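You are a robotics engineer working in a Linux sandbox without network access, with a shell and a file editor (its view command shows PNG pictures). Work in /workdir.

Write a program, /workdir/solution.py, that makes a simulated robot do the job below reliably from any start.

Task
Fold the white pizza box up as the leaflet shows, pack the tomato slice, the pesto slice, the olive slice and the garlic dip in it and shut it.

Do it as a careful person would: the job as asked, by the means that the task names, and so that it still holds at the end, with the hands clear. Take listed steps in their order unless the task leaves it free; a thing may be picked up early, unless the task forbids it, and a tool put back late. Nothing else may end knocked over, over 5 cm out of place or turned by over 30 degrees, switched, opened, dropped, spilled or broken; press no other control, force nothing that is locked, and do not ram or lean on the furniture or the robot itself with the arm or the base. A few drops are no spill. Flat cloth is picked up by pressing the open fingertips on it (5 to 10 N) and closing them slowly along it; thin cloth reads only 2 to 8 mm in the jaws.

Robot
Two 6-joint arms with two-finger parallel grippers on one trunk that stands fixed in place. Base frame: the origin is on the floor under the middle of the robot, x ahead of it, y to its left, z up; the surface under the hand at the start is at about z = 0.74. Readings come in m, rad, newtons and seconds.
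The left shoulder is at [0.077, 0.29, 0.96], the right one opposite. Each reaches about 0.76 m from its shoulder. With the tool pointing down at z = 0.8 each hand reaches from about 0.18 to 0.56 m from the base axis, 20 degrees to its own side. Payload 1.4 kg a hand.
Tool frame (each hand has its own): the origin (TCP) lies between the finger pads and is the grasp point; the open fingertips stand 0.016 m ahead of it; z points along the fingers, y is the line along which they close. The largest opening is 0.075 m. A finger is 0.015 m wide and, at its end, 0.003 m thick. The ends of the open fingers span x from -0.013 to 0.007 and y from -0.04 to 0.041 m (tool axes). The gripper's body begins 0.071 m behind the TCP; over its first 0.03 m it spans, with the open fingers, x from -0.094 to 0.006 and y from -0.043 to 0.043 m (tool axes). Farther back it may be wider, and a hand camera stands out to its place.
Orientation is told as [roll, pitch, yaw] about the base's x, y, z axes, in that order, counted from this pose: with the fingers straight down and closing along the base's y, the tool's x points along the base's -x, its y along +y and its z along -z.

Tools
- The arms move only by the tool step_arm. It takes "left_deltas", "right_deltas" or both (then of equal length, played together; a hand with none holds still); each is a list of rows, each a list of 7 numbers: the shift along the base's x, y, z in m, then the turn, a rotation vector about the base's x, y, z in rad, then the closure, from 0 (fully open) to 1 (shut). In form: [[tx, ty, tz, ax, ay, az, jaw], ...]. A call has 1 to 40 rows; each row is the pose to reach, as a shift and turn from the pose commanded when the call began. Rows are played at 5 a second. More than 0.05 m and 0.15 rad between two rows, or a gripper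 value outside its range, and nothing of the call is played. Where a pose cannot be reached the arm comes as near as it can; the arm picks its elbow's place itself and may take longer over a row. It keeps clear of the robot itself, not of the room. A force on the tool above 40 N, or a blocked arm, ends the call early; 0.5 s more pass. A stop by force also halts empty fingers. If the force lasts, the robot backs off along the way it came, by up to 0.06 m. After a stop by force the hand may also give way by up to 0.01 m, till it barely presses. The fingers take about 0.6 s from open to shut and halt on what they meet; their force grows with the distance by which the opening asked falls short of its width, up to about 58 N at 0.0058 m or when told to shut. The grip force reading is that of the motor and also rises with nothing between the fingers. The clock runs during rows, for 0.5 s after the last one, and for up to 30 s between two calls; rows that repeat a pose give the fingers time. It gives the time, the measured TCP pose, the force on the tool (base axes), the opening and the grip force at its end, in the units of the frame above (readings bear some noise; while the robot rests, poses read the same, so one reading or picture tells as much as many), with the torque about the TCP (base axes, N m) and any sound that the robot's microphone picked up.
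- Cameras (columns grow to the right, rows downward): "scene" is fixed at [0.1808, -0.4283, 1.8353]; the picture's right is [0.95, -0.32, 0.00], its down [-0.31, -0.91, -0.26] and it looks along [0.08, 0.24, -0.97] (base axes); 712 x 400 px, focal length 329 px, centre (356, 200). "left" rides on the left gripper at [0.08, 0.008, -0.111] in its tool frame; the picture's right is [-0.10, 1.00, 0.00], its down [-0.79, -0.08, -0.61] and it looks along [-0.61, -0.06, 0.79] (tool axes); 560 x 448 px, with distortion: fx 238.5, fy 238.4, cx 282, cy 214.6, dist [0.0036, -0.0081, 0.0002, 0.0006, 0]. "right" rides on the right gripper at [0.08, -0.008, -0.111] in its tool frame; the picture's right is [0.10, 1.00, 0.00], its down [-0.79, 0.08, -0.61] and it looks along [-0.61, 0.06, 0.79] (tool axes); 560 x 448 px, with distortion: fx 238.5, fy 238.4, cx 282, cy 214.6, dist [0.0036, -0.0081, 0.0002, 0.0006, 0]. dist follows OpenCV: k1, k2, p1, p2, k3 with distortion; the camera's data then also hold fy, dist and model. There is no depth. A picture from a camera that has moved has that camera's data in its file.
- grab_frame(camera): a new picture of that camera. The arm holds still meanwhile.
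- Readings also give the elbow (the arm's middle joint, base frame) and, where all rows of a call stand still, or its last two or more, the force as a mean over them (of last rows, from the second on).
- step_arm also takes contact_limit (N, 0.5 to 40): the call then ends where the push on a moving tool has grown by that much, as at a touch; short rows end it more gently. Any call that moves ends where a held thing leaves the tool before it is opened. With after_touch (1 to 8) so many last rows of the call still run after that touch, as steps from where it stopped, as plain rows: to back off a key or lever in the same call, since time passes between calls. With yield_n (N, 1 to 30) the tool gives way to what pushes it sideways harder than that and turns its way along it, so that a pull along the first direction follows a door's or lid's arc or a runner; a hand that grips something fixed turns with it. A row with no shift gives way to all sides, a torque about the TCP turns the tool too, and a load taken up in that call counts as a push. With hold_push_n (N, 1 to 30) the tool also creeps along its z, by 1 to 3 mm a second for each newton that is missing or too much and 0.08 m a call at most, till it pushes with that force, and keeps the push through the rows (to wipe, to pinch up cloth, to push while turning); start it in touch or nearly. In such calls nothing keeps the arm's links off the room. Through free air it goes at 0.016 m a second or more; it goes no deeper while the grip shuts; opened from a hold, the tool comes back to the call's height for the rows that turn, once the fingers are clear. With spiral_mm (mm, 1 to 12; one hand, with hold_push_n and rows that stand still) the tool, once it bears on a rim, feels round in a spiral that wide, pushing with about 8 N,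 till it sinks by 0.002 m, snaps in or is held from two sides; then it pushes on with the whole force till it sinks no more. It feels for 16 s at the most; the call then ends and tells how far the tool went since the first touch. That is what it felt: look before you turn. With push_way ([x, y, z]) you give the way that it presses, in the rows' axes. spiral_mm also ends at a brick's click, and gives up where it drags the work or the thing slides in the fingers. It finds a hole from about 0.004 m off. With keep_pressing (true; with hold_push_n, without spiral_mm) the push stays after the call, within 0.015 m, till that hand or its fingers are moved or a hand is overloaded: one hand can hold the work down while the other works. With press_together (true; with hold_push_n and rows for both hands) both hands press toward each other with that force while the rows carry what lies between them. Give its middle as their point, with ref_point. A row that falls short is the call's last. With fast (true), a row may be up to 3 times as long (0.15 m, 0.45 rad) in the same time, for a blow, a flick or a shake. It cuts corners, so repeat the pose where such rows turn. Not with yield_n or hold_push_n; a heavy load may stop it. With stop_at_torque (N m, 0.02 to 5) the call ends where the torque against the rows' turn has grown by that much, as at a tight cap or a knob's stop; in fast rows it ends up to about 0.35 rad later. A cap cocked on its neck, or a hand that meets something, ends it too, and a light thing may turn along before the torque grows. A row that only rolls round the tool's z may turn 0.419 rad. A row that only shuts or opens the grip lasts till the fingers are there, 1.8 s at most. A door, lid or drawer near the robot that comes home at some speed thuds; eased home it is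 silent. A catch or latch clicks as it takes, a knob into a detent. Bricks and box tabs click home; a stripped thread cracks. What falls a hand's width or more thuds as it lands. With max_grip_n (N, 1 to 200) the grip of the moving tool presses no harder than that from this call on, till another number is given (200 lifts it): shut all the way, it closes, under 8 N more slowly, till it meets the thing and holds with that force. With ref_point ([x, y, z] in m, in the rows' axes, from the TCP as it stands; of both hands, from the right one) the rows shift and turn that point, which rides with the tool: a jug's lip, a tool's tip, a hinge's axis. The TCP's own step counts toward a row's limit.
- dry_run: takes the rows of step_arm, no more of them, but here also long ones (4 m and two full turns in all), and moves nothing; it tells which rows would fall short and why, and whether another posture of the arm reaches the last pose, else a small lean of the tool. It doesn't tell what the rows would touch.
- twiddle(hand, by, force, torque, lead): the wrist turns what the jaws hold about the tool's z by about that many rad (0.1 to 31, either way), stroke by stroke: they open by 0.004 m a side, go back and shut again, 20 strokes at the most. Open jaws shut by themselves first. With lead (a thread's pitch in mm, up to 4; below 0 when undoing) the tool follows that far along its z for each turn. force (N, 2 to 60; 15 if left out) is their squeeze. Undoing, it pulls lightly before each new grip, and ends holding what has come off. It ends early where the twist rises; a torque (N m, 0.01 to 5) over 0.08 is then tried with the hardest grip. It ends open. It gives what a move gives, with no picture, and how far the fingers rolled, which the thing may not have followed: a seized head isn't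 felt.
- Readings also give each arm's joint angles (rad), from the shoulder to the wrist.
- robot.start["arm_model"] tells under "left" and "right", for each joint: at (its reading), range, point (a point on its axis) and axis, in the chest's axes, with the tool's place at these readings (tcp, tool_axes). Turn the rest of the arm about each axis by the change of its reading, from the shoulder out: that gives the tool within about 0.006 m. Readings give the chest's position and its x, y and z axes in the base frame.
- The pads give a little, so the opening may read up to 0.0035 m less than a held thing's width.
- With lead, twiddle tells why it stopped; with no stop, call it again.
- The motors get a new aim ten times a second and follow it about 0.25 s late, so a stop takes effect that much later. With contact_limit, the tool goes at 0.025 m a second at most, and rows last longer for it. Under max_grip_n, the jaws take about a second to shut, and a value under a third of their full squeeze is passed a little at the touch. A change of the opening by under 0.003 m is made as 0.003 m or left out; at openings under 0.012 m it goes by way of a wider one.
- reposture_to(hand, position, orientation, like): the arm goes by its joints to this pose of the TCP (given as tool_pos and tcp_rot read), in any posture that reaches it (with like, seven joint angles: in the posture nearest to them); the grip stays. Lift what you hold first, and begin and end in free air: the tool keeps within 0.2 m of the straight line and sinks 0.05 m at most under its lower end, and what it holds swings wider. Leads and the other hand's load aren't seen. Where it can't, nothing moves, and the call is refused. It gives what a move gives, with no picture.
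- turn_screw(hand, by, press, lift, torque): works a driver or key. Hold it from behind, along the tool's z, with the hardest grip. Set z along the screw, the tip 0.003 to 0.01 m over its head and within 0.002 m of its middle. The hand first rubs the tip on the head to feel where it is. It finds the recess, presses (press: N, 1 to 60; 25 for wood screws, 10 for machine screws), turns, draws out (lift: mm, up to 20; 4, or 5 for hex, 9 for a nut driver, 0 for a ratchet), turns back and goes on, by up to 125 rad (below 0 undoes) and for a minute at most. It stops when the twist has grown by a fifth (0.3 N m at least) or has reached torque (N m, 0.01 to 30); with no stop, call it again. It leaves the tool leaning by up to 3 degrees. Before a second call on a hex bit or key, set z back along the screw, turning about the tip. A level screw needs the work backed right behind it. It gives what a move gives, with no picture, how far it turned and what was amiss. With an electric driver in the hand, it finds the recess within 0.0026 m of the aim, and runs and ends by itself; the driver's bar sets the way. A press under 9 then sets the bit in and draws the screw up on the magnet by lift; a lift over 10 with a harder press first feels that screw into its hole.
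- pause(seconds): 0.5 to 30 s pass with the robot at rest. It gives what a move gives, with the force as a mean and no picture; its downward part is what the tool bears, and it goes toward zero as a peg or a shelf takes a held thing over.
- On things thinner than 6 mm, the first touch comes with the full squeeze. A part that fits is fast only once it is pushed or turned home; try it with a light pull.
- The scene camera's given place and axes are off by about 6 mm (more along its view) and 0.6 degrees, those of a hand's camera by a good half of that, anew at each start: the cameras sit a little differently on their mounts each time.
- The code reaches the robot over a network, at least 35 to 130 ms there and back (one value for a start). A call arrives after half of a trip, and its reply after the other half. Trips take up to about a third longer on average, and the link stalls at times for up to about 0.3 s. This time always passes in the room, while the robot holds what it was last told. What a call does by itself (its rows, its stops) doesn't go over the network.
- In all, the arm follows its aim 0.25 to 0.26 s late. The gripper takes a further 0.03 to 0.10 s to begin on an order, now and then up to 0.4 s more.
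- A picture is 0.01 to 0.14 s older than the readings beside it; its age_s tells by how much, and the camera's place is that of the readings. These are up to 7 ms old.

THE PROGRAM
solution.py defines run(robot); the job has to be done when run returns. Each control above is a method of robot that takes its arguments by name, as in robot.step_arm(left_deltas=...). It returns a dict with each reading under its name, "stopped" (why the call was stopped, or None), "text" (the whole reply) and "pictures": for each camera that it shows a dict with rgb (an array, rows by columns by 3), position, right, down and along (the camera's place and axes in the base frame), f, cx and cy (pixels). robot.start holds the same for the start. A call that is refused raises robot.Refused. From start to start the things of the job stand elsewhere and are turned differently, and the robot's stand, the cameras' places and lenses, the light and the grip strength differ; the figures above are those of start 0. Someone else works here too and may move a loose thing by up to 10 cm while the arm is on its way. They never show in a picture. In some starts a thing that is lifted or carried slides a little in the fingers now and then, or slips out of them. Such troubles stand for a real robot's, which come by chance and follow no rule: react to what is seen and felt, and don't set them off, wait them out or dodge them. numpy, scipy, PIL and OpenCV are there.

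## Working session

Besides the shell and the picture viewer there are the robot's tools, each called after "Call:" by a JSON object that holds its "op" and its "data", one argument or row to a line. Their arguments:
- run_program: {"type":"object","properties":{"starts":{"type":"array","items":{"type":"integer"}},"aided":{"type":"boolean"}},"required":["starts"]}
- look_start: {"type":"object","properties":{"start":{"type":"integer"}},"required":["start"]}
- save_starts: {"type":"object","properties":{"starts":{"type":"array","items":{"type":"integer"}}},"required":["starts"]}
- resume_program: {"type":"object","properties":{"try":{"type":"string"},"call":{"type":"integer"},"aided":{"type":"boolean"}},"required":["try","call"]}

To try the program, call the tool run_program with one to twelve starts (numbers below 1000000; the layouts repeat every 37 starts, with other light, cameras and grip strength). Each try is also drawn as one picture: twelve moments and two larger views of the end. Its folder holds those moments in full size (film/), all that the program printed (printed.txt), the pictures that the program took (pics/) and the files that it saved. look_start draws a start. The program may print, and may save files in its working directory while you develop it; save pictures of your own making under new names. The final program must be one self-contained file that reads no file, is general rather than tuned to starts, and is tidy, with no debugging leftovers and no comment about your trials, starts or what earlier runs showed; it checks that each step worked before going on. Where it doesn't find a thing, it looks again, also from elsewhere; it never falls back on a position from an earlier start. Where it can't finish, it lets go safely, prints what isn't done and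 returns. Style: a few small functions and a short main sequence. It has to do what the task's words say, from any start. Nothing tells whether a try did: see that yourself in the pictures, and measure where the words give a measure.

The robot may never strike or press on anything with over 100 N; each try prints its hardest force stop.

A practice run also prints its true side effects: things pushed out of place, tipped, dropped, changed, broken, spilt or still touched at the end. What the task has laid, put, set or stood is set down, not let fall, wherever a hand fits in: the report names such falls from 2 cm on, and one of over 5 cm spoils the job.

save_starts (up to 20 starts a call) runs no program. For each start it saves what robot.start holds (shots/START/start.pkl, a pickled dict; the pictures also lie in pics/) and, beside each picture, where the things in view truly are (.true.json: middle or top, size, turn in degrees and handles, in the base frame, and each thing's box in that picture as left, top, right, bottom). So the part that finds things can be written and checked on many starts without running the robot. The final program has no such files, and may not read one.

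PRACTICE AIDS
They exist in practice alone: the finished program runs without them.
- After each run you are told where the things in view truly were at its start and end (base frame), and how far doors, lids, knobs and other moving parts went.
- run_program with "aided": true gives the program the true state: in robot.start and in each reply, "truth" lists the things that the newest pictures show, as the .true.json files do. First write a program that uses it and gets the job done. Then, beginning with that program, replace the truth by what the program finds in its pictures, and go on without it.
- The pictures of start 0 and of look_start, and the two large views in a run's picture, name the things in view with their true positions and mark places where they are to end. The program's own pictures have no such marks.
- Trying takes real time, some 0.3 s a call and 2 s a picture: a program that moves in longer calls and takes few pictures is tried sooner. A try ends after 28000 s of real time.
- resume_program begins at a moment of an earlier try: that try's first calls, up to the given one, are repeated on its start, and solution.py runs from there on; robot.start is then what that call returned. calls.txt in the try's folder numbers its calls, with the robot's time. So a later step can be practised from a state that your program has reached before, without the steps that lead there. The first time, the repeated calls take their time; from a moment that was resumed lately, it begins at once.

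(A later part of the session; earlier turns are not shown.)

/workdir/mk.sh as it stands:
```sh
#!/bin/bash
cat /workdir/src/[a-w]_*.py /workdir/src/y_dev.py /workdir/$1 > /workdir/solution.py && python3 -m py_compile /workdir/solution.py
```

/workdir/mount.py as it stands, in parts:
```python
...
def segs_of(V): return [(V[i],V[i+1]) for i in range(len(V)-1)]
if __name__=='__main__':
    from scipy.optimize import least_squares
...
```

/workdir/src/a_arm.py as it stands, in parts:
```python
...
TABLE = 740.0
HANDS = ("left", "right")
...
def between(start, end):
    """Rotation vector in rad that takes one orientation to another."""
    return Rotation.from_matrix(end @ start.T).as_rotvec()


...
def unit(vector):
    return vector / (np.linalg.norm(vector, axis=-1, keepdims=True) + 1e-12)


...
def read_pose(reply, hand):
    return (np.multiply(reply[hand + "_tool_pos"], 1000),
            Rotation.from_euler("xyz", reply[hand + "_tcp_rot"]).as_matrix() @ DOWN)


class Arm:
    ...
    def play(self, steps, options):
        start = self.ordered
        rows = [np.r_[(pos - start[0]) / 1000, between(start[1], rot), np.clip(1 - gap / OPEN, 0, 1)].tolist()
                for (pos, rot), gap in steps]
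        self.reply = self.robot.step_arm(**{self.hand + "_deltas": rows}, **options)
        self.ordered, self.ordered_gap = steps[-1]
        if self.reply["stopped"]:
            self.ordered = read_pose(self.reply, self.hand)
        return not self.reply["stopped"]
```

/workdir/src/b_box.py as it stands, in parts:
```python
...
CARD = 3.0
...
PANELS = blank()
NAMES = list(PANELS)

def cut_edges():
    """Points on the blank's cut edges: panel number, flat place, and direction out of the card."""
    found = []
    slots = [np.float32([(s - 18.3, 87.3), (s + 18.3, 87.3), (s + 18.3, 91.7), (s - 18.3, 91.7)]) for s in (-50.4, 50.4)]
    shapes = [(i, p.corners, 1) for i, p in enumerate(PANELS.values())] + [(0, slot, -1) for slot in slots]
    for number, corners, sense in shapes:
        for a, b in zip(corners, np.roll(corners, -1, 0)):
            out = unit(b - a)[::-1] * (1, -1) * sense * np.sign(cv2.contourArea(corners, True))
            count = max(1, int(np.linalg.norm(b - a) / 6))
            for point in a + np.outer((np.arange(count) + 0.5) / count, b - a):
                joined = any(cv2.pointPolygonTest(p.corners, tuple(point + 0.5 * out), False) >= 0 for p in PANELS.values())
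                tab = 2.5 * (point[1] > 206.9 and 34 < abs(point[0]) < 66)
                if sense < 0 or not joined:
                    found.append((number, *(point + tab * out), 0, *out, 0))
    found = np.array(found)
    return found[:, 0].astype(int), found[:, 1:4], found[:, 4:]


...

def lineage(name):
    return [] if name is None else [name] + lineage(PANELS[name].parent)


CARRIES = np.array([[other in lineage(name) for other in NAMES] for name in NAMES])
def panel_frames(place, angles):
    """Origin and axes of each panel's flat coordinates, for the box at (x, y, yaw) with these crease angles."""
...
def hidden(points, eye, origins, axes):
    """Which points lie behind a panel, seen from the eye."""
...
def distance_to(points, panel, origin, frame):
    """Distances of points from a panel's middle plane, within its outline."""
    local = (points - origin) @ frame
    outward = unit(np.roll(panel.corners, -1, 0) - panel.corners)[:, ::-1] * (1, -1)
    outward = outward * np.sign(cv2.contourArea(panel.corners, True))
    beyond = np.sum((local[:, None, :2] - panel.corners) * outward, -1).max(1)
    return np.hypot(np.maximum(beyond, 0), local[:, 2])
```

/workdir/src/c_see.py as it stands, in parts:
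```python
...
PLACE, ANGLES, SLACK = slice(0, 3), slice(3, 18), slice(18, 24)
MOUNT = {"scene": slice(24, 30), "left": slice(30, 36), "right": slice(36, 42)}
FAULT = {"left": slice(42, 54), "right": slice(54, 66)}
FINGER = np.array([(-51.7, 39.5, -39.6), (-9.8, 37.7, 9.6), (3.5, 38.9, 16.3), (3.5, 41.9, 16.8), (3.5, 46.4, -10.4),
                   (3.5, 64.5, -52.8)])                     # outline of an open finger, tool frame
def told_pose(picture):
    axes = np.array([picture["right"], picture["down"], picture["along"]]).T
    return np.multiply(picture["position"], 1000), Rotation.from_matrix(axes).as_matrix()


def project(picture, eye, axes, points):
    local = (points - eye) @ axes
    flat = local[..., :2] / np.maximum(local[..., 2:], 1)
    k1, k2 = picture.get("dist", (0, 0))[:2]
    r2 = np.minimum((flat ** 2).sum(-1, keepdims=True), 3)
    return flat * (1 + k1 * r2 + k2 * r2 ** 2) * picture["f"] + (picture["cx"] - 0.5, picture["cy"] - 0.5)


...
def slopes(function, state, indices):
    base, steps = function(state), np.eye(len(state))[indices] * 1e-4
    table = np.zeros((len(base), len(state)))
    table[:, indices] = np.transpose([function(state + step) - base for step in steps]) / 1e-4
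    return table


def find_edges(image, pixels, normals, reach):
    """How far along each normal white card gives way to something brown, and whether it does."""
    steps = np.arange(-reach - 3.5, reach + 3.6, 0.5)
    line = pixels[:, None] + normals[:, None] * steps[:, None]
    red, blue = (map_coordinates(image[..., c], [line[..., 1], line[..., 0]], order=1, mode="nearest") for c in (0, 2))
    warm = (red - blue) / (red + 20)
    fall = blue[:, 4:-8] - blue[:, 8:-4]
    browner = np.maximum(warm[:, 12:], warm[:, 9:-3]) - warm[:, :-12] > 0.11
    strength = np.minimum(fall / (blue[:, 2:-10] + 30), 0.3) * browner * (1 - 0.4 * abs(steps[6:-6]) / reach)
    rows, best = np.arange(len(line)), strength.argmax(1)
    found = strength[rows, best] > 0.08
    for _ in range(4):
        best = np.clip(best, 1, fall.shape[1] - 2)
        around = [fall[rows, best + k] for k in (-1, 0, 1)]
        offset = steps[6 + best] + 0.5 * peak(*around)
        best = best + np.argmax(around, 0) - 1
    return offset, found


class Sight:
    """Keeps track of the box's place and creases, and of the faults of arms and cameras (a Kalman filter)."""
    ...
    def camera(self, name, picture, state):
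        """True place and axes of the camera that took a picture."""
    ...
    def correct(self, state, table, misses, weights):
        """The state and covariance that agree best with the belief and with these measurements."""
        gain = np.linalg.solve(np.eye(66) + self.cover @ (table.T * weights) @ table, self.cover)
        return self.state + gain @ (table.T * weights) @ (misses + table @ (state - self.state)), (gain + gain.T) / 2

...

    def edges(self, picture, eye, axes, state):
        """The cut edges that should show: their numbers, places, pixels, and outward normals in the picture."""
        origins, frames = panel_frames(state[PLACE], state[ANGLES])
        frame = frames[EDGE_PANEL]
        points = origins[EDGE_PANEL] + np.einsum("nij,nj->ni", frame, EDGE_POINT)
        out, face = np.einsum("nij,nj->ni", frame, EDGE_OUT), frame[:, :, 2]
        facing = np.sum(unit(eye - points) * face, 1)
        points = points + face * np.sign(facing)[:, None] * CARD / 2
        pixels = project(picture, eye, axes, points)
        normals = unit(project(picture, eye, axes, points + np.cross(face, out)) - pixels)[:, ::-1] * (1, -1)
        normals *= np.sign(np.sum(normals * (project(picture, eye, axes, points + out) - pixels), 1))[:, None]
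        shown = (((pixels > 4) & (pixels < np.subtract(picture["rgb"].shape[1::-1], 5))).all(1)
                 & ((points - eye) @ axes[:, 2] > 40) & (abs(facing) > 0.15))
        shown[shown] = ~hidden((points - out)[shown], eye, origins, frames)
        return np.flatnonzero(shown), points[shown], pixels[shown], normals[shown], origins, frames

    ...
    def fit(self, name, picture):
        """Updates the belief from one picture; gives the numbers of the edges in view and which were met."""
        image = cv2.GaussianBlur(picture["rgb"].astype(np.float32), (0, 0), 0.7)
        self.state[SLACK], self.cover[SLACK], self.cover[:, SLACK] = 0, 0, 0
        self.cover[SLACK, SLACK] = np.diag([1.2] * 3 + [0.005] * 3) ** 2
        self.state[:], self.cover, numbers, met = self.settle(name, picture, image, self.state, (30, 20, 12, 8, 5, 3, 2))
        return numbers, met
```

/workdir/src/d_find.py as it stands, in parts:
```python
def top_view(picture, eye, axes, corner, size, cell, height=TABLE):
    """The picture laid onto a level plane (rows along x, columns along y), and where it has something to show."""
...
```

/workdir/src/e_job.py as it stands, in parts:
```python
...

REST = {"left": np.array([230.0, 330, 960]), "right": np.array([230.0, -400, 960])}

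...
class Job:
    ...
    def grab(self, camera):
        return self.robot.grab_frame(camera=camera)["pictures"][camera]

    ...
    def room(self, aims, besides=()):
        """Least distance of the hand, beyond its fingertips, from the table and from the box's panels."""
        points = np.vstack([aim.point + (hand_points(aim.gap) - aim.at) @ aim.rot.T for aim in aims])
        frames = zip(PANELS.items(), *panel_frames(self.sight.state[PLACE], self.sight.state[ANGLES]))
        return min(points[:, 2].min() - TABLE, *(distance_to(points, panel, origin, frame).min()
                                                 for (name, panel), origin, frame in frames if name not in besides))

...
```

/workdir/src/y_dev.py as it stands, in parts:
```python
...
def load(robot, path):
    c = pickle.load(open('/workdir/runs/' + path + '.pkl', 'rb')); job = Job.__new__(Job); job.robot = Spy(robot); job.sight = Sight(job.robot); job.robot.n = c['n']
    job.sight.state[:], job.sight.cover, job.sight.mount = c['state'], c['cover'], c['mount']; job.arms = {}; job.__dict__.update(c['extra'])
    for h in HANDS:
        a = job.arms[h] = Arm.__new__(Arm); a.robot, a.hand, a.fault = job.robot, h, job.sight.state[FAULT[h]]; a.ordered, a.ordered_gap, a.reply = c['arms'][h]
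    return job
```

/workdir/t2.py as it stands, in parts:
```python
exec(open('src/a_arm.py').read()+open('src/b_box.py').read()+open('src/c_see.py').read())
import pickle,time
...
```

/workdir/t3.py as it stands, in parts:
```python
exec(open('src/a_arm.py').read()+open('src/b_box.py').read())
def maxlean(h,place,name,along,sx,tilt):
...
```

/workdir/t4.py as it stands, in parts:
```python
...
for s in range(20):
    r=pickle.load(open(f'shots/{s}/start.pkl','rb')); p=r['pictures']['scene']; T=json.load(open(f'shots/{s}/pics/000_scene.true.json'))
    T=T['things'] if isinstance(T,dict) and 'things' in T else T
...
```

```bash
cd /workdir && head -24 runs/030_start3/printed.txt | cut -c1-260; ls runs/030_start3/pics | head -30
```

```text
   grasp (0, -1, 0) 0.41 10.9
far side a=15 level -0.8 due 46/65 miss [ 1.  4. -2.] | 18.1 gap 52/0 F [ 5  0 15] box [ 349. -115.   -5.] 
 -> 20 | 18.1 gap 75/0 F [ 1  0 -1] box [ 347. -115.   -4.] 
   grasp (0, -1, 0) 0.43 9.2
far side a=19 level -0.9 due 80/57 miss [ 2.  5. -1.] | 63.5 gap 48/7 F [ 5  0 18] box [ 337. -116.   -4.] 
 -> 35 | 33.2 gap 75/0 F [-1  0 -1] box [ 334. -117.   -3.] 
   grasp (0, -1, 0) 0.47 9.2
far side a=22 level -0.8 due 104/44 miss [-2.  4. -2.] | 107.4 gap 33/0 F [ 2 -1 21] box [ 334. -117.   -3.] 
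 -> 60 | 59.8 gap 75/0 F [-1  1 -2] box [ 333. -117.   -3.] 
   grasp (0, -1, 0) 0.48 7.5
  shut | 89.5 gap 2/32 F [2 0 0] box [ 336. -119.   -3.] 
  bent miss [-1. -1.  2.] | 142.3 gap 3/32 F [-1  0 10] box [ 332. -116.   -3.] 1
   see 77 right 147 74 err [ 2.7 -1.7 -0.2] {'far side': (84, 3), 'far front ear': (-6, 6), 'far back ear': (-6, 6)}
 -> 88 | 84.5 gap 75/0 F [-2 -1  0] box [ 334. -116.   -4.] 
   grasp (0, 1, 0) 0.42 10.9
   ! 79  right hand out of reach, approached as far as the arm can: row 2 (row 2: the arm would meet the robot's body; short by 0.014 m and 0.0 rad)
near side a=15 level 67.9 due 47/65 miss [72. 17. 46.] | 0.3 gap 54/0 F [-2 -1  1] box [ 334. -116.   -4.] 
   see 83 right 222 103 err [ 2.1 -1.2  0.1] {'far front ear': (-6, 6), 'far back ear': (-6, 6), 'near side': (0, 18)}
 -> 18 | 0.3 gap 73/0 F [-1  0  0] box [ 334. -116.   -4.] 
   grasp (0, 1, 0) 0.26 9.2
near side a=18 level 67.2 due 77/59 miss [76. 17. 35.] | 0.3 gap 48/0 F [-2 -1  0] box [ 334. -116.   -4.] 
   see 89 right 219 109 err [ 0.4 -0.7  0.1] {'far front ear': (-6, 6), 'far back ear': (-6, 6), 'near side': (0, 22)}
 -> 23 | 0.3 gap 75/0 F [ 0  0 -2] box [ 334. -116.   -4.] 
   grasp (0, 1, 0) 0.26 9.2
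069_right.json
069_right.png
077_right.json
077_right.png
084_right.json
084_right.png
091_right.json
091_right.png
101_right.json
101_right.png
108_right.json
108_right.png
115_right.json
115_right.png
122_right.json
122_right.png
129_right.json
129_right.png
136_right.json
136_right.png
143_right.json
143_right.png
150_right.json
150_right.png
```

```bash
cd /workdir && cat > ov.py <<'EOF'
import sys,pickle,glob
exec(''.join(open(f).read() for f in sorted(glob.glob('src/[a-d]_*.py'))))
np.set_printoptions(precision=1,suppress=True,linewidth=170)
def refit(f,draw=True):
    name,p,before,mount,place,true=pickle.load(open(f,'rb'))[:6]; S=Sight(None); S.state[:],S.cover=before[0],before[1].copy(); S.mount=mount
    im=cv2.resize(p['rgb'][...,::-1],None,fx=1.5,fy=1.5)
    def dots(col,met=None):
        n,_,px,_,_,_=S.edges(p,*S.camera(name,p,S.state),S.state)
        for i,q in zip(n,px): cv2.circle(im,tuple(np.int32((q+.5)*1.5)),1,col if met is None or i not in met else (0,255,0),-1)
    dots((255,120,0)); n,m=S.fit(name,p); dots((0,0,255),set(n[m]))
    err=S.state[ANGLES]-true; sd=np.sqrt(np.diag(S.cover)[ANGLES])
    return im,(f[-20:],len(n),m.sum(),S.state[PLACE]-place,{k:(round(t),round(e),round(s,1)) for k,t,e,s in zip(NAMES,true.tolist(),err.tolist(),sd.tolist()) if abs(e)>3})
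if __name__=='__main__':
    ims=[]
    for k in sys.argv[2:]:
        im,o=refit(glob.glob(f'runs/{sys.argv[1]}*/fit_{int(k):03d}.pkl')[0]); print(*o); ims.append(cv2.resize(im,(840,672)) if im.shape[1]!=840 else im)
    while len(ims)%2: ims.append(ims[0]*0)
    cv2.imwrite('v/a.png',np.vstack([np.hstack(ims[i:i+2]) for i in range(0,len(ims),2)]))
EOF
python3 ov.py 030 77 89
```

```text
0_start3/fit_077.pkl 147 74 [ 2.7 -1.7 -0.2] {'far side': (84, 3, 12.0), 'far front ear': (-6, 6, 0.2), 'far back ear': (-6, 6, 0.2)}
0_start3/fit_089.pkl 219 109 [ 0.4 -0.7  0.1] {'far front ear': (-6, 6, 0.2), 'far back ear': (-6, 6, 0.2), 'near side': (0, 22, 3.5)}
```

View /workdir/v/a.png

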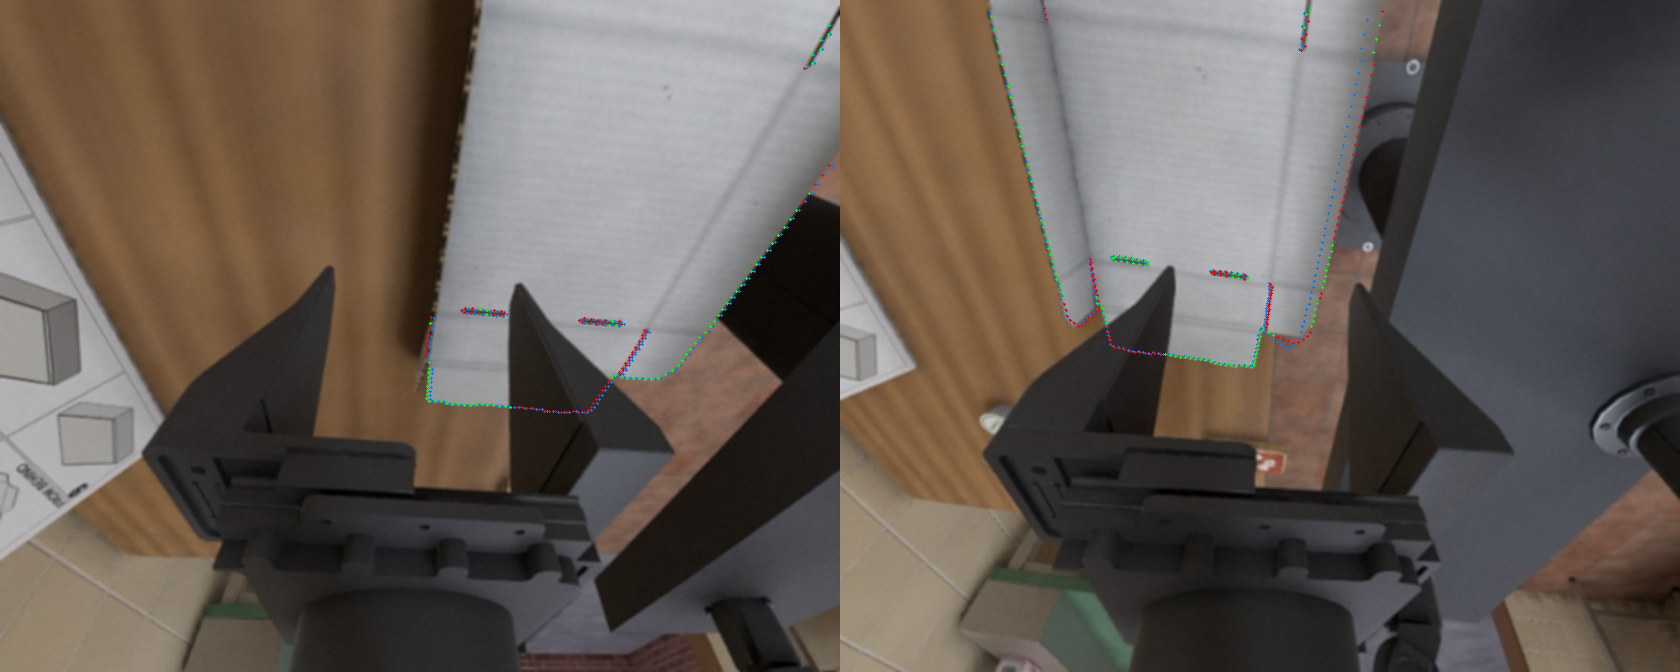

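```bash
cd /workdir && cat > t5.py <<'EOF'
exec(''.join(open('src/'+f+'.py').read() for f in ('a_arm','b_box','c_see','d_find')))
import pickle,time,json
ims=[]
for s in range(20):
    r=pickle.load(open(f'shots/{s}/start.pkl','rb')); p=r['pictures']['scene']
    v,ins=top_view(p,*told_pose(p),(0,-900),(250,380),4); v=(v*ins[...,None]).astype(np.uint8)[::-1,::-1,::-1].copy()
    for x in (200,400,600): cv2.line(v,(0,249-x//4),(380,249-x//4),(255,255,0),1)
    for y in (-400,0,400): cv2.line(v,(379-(y+900)//4,0),(379-(y+900)//4,250),(255,255,0),1)
    cv2.putText(v,str(s),(5,20),0,0.7,(0,0,255),2); ims.append(v)
cv2.imwrite('v/a.png',np.vstack([np.hstack(ims[i:i+5]) for i in range(0,20,5)]))
EOF
python3 t5.py
```

```text
(no output)
```

View /workdir/v/a.png

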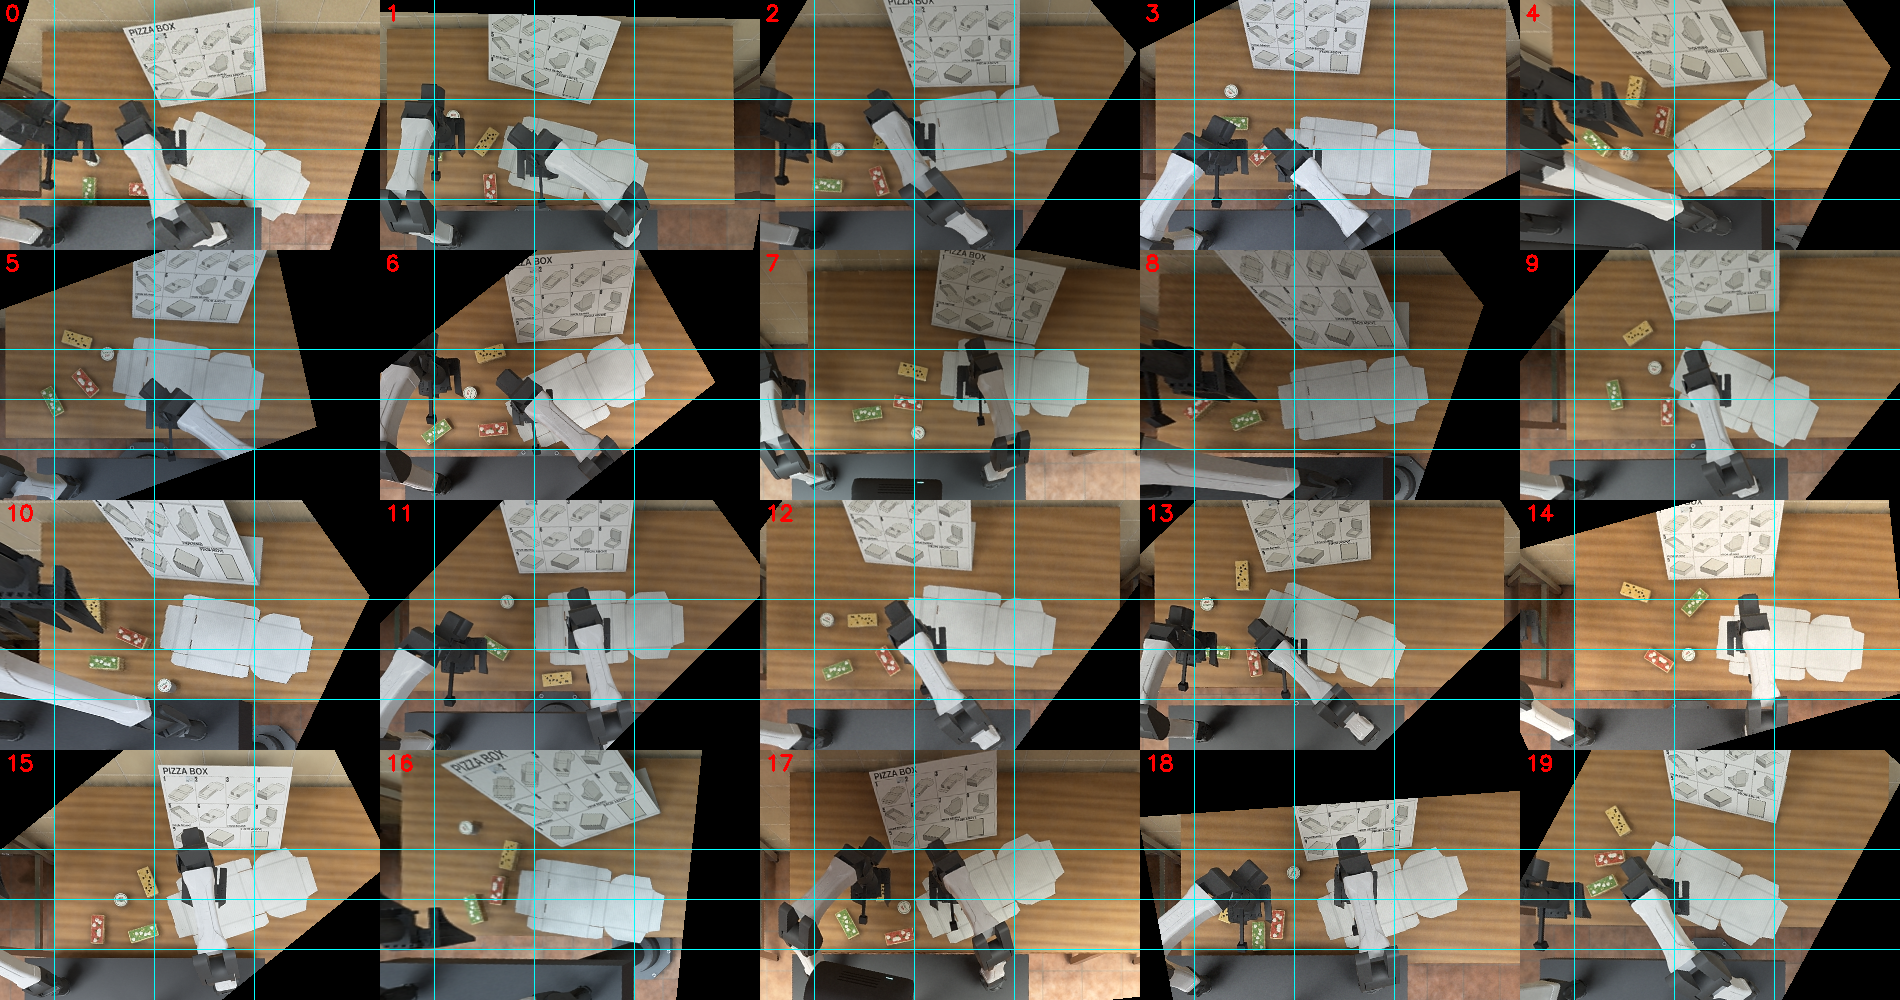

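```bash
cd /workdir/src
python3 - <<'EOF'
s=open('b_box.py').read()
a=s.index('def cut_edges'); b=s.index('def lineage')
s=s[:a]+'''def panel_edges():
    """Points round each panel: its number, the panel creased to it there (or -1), flat place and outward direction."""
    found = []
    slots = [np.float32([(s - 18.3, 87.3), (s + 18.3, 87.3), (s + 18.3, 91.7), (s - 18.3, 91.7)]) for s in (-50.4, 50.4)]
    shapes = [(i, p.corners, 1) for i, p in enumerate(PANELS.values())] + [(0, slot, -1) for slot in slots]
    for number, corners, sense in shapes:
        for a, b in zip(corners, np.roll(corners, -1, 0)):
            out = unit(b - a)[::-1] * (1, -1) * sense * np.sign(cv2.contourArea(corners, True))
            count = max(1, int(np.linalg.norm(b - a) / 6))
            for point in a + np.outer((np.arange(count) + 0.5) / count, b - a):
                partner = max(i if i != number and cv2.pointPolygonTest(p.corners, tuple(point + 0.5 * out), False) >= 0
                              else -1 for i, p in enumerate(PANELS.values()))
                beyond = 1.0 if partner >= 0 else 2.5 * (point[1] > 206.9 and 34 < abs(point[0]) < 66)
                found.append((number, partner, *(point + beyond * out), 0, *out, 0))
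    found = np.array(found)
    return found[:, 0].astype(int), found[:, 1].astype(int), found[:, 2:5], found[:, 5:]


EDGE_PANEL, EDGE_PARTNER, EDGE_POINT, EDGE_OUT = panel_edges()


'''+s[b:]
open('b_box.py','w').write(s)

s=open('c_see.py').read()
s=s.replace('''    """How far along each normal white card gives way to something brown, and whether it does."""''','''    """How far along each normal white card gives way to something brown or dark, and whether it does."""''')
s=s.replace('''    browner = np.maximum(warm[:, 12:], warm[:, 9:-3]) - warm[:, :-12] > 0.11
    strength = np.minimum(fall / (blue[:, 2:-10] + 30), 0.3) * browner * (1 - 0.4 * abs(steps[6:-6]) / reach)''','''    ends = (np.maximum(warm[:, 12:], warm[:, 9:-3]) - warm[:, :-12] > 0.11) | (blue[:, 9:-3] < 0.72 * blue[:, :-12])
    ends &= warm[:, 1:-11] < 0.3
    strength = np.minimum(fall / (blue[:, 2:-10] + 30), 0.3) * ends * (1 - 0.4 * abs(steps[6:-6]) / reach)''')
a=s.index('    def edges(self')
s=s[:a]+'''    def clear_view(self, name, picture):
        """Mask of the picture without its border and without the open gripper."""
        clear = np.zeros(picture["rgb"].shape[:2], np.uint8)
        clear[4:-4, 4:-4] = 1
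        if name in HANDS:
            offset, facing = self.mount[name]
            finger = np.vstack([FINGER, (-94, 45, -54), (5, 45, -71), (5, 64, -63)])
            body = np.array([(x, y, z) for x in (-94, 8) for y in (-47, 47) for z in (-69, -120)])
            for part in (finger, finger * (1, -1, 1), body):
                pixels = project(picture, offset + self.state[MOUNT[name]][:3], facing, part)
                hull = cv2.convexHull(np.int32(np.clip(pixels, -2000, 2000)))
                cv2.polylines(cv2.fillConvexPoly(clear, hull, 0), [hull], True, 0, 9)
        return clear

    def edges(self, shot, eye, axes, state):
        """The card's edges that should show: their numbers, places, pixels, and outward normals in the picture."""
        origins, frames = panel_frames(state[PLACE], state[ANGLES])
        frame = frames[EDGE_PANEL]
        points = origins[EDGE_PANEL] + np.einsum("nij,nj->ni", frame, EDGE_POINT)
        out, face, sight = np.einsum("nij,nj->ni", frame, EDGE_OUT), frame[:, :, 2], unit(eye - points)
        facing, partner = np.sum(sight * face, 1), np.sum(sight * frames[EDGE_PARTNER, :, 2], 1)
        points = points + face * np.sign(facing)[:, None] * CARD / 2
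        pixels = project(shot, eye, axes, points)
        normals = unit(project(shot, eye, axes, points + np.cross(face, out)) - pixels)[:, ::-1] * (1, -1)
        normals *= np.sign(np.sum(normals * (project(shot, eye, axes, points + out) - pixels), 1))[:, None]
        shown = ((map_coordinates(shot["clear"], pixels.T[::-1], order=0) > 0) & ((points - eye) @ axes[:, 2] > 40)
                 & (abs(facing) > 0.15) & ((EDGE_PARTNER < 0) | (facing * partner < 0)))
        shown[shown] = ~hidden((points - 2 * out)[shown], eye, origins, frames)
        return np.flatnonzero(shown), points[shown], pixels[shown], normals[shown], origins, frames

    def settle(self, name, shot, state, reaches, ignored=()):
        """Draws the model's edges onto those in the picture."""
        def pose(guess):
            place, axes = self.camera(name, shot, guess)
            return np.r_[place, between(first, axes)]

        first = self.camera(name, shot, state)[1]
        camera_slopes = slopes(pose, state, np.r_[SLACK, MOUNT[name], FAULT.get(name, slice(0, 0))])
        for reach in reaches:
            eye, axes = self.camera(name, shot, state)
            numbers, points, pixels, normals, origins, frames = self.edges(shot, eye, axes, state)
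            misses, found = find_edges(shot["smooth"], pixels, normals, reach)
            carried = CARRIES[EDGE_PANEL[numbers]]
            found &= ~carried[:, list(ignored)].any(1)
            pull = np.stack([np.sum((project(shot, eye, axes, points + 0.1 * e) - pixels) * normals, 1) * 10
                             for e in (X, Y, Z)], 1)
            table = -np.c_[pull, np.cross(points - eye, pull)] @ camera_slopes
            table[:, PLACE] = np.c_[pull[:, :2], np.radians(np.cross(points - origins[0], pull)[:, 2])]
            for i, panel in list(enumerate(PANELS.values()))[1:]:
                moment = np.cross(points - origins[i] - frames[i] @ [*panel.hinge, 0], pull)
                table[:, ANGLES.start + i] = np.radians(moment @ frames[i] @ np.cross([*panel.out, 0], Z)) * carried[:, i]
            start = state
            for scale in np.maximum(reach / np.array([2, 3, 5, 7]), 0.6):
                left = misses - table @ (state - start)
                state, cover = self.correct(state, table, left, found / (1 + (left / scale) ** 2) ** 1.5 / (2.5 * scale) ** 2)
        return state, cover, numbers, found & (abs(left) < 1.2)

    def agreement(self, name, shot, state):
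        """How many of the model's edge points the picture bears out."""
        _, _, pixels, normals, _, _ = self.edges(shot, *self.camera(name, shot, state), state)
        misses, found = find_edges(shot["smooth"], pixels, normals, 4)
        return np.sum(found * np.exp(-misses ** 2 / 8) - 0.2)

    def fit(self, name, picture):
        """Updates the belief from one picture; gives the numbers of the edges in view and which were met."""
        shot = dict(picture, clear=self.clear_view(name, picture),
                    smooth=cv2.GaussianBlur(picture["rgb"].astype(np.float32), (0, 0), 0.7))
        self.state[SLACK], self.cover[SLACK], self.cover[:, SLACK] = 0, 0, 0
        self.cover[SLACK, SLACK] = np.diag([1.2] * 3 + [0.005] * 3) ** 2
        unsure = np.flatnonzero(np.diag(self.cover)[ANGLES] > 6 ** 2)
        state = self.settle(name, shot, self.state, (30, 20, 12, 8, 5, 3), unsure)[0]
        for index in np.tile(ANGLES.start + unsure, 1 + (len(unsure) > 1)):
            spread = self.cover[index, index] ** 0.5
            state[index] = self.state[index]
            tries = {off: state + np.eye(66)[index] * off for off in np.arange(-3 * spread, 3 * spread, 2.5)}
            state = tries[max(tries, key=lambda off: self.agreement(name, shot, tries[off]) - (off / spread) ** 2)]
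        self.state[:], self.cover, numbers, met = self.settle(name, shot, state, (5, 3, 2))
        return numbers, met
'''
open('c_see.py','w').write(s)

s=open('a_arm.py').read()
s=s.replace('''        if self.reply["stopped"]:
            self.ordered = read_pose(self.reply, self.hand)
        return not self.reply["stopped"]''','''        done = not self.reply["stopped"] and "out of reach" not in self.reply["text"]
        if not done:
            self.ordered = read_pose(self.reply, self.hand)
        return done''')
open('a_arm.py','w').write(s)
s=open('e_job.py').read()
s=s.replace('''        return min(points[:, 2].min() - TABLE, *(distance_to(points, panel, origin, frame).min()
                                                 for (name, panel), origin, frame in frames if name not in besides))''','''        plate = np.maximum(points[:, 0] - PLATE_FRONT, PLATE_BOTTOM - points[:, 2]).min()
        return min(points[:, 2].min() - TABLE, plate, *(distance_to(points, panel, origin, frame).min()
                                                        for (name, panel), origin, frame in frames if name not in besides))''')
s=s.replace('REST = {"left": np.array([230.0, 330, 960]), "right": np.array([230.0, -400, 960])}','REST = {"left": np.array([290.0, 330, 940]), "right": np.array([290.0, -400, 940])}\nPLATE_FRONT, PLATE_BOTTOM = 170, 820      # the room that the robot keeps round the plate its arms stand on')
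open('e_job.py','w').write(s)
EOF
cd /workdir && sed -i "s/n,_,px,_,_,_=S.edges(p,/n,_,px,_,_,_=S.edges(dict(p,clear=S.clear_view(name,p)),/" ov.py && time python3 ov.py 030 77 89 57 63
```

```text
0_start3/fit_077.pkl 110 90 [ 2.6 -1.5 -0.1] {'far side': (84, 3, 12.0), 'far front ear': (-6, 6, 0.2), 'far back ear': (-6, 6, 0.2)}
0_start3/fit_089.pkl 196 136 [ 0.4 -0.5  0.1] {'far front ear': (-6, 6, 0.2), 'far back ear': (-6, 6, 0.2), 'near side': (0, 22, 2.8)}
0_start3/fit_057.pkl 171 137 [ 1.3 -0.5 -0.8] {}
0_start3/fit_063.pkl 161 126 [ 2.9 -0.2 -0.7] {}
real	0m1.264s
user	0m1.956s
sys	0m0.057s
```

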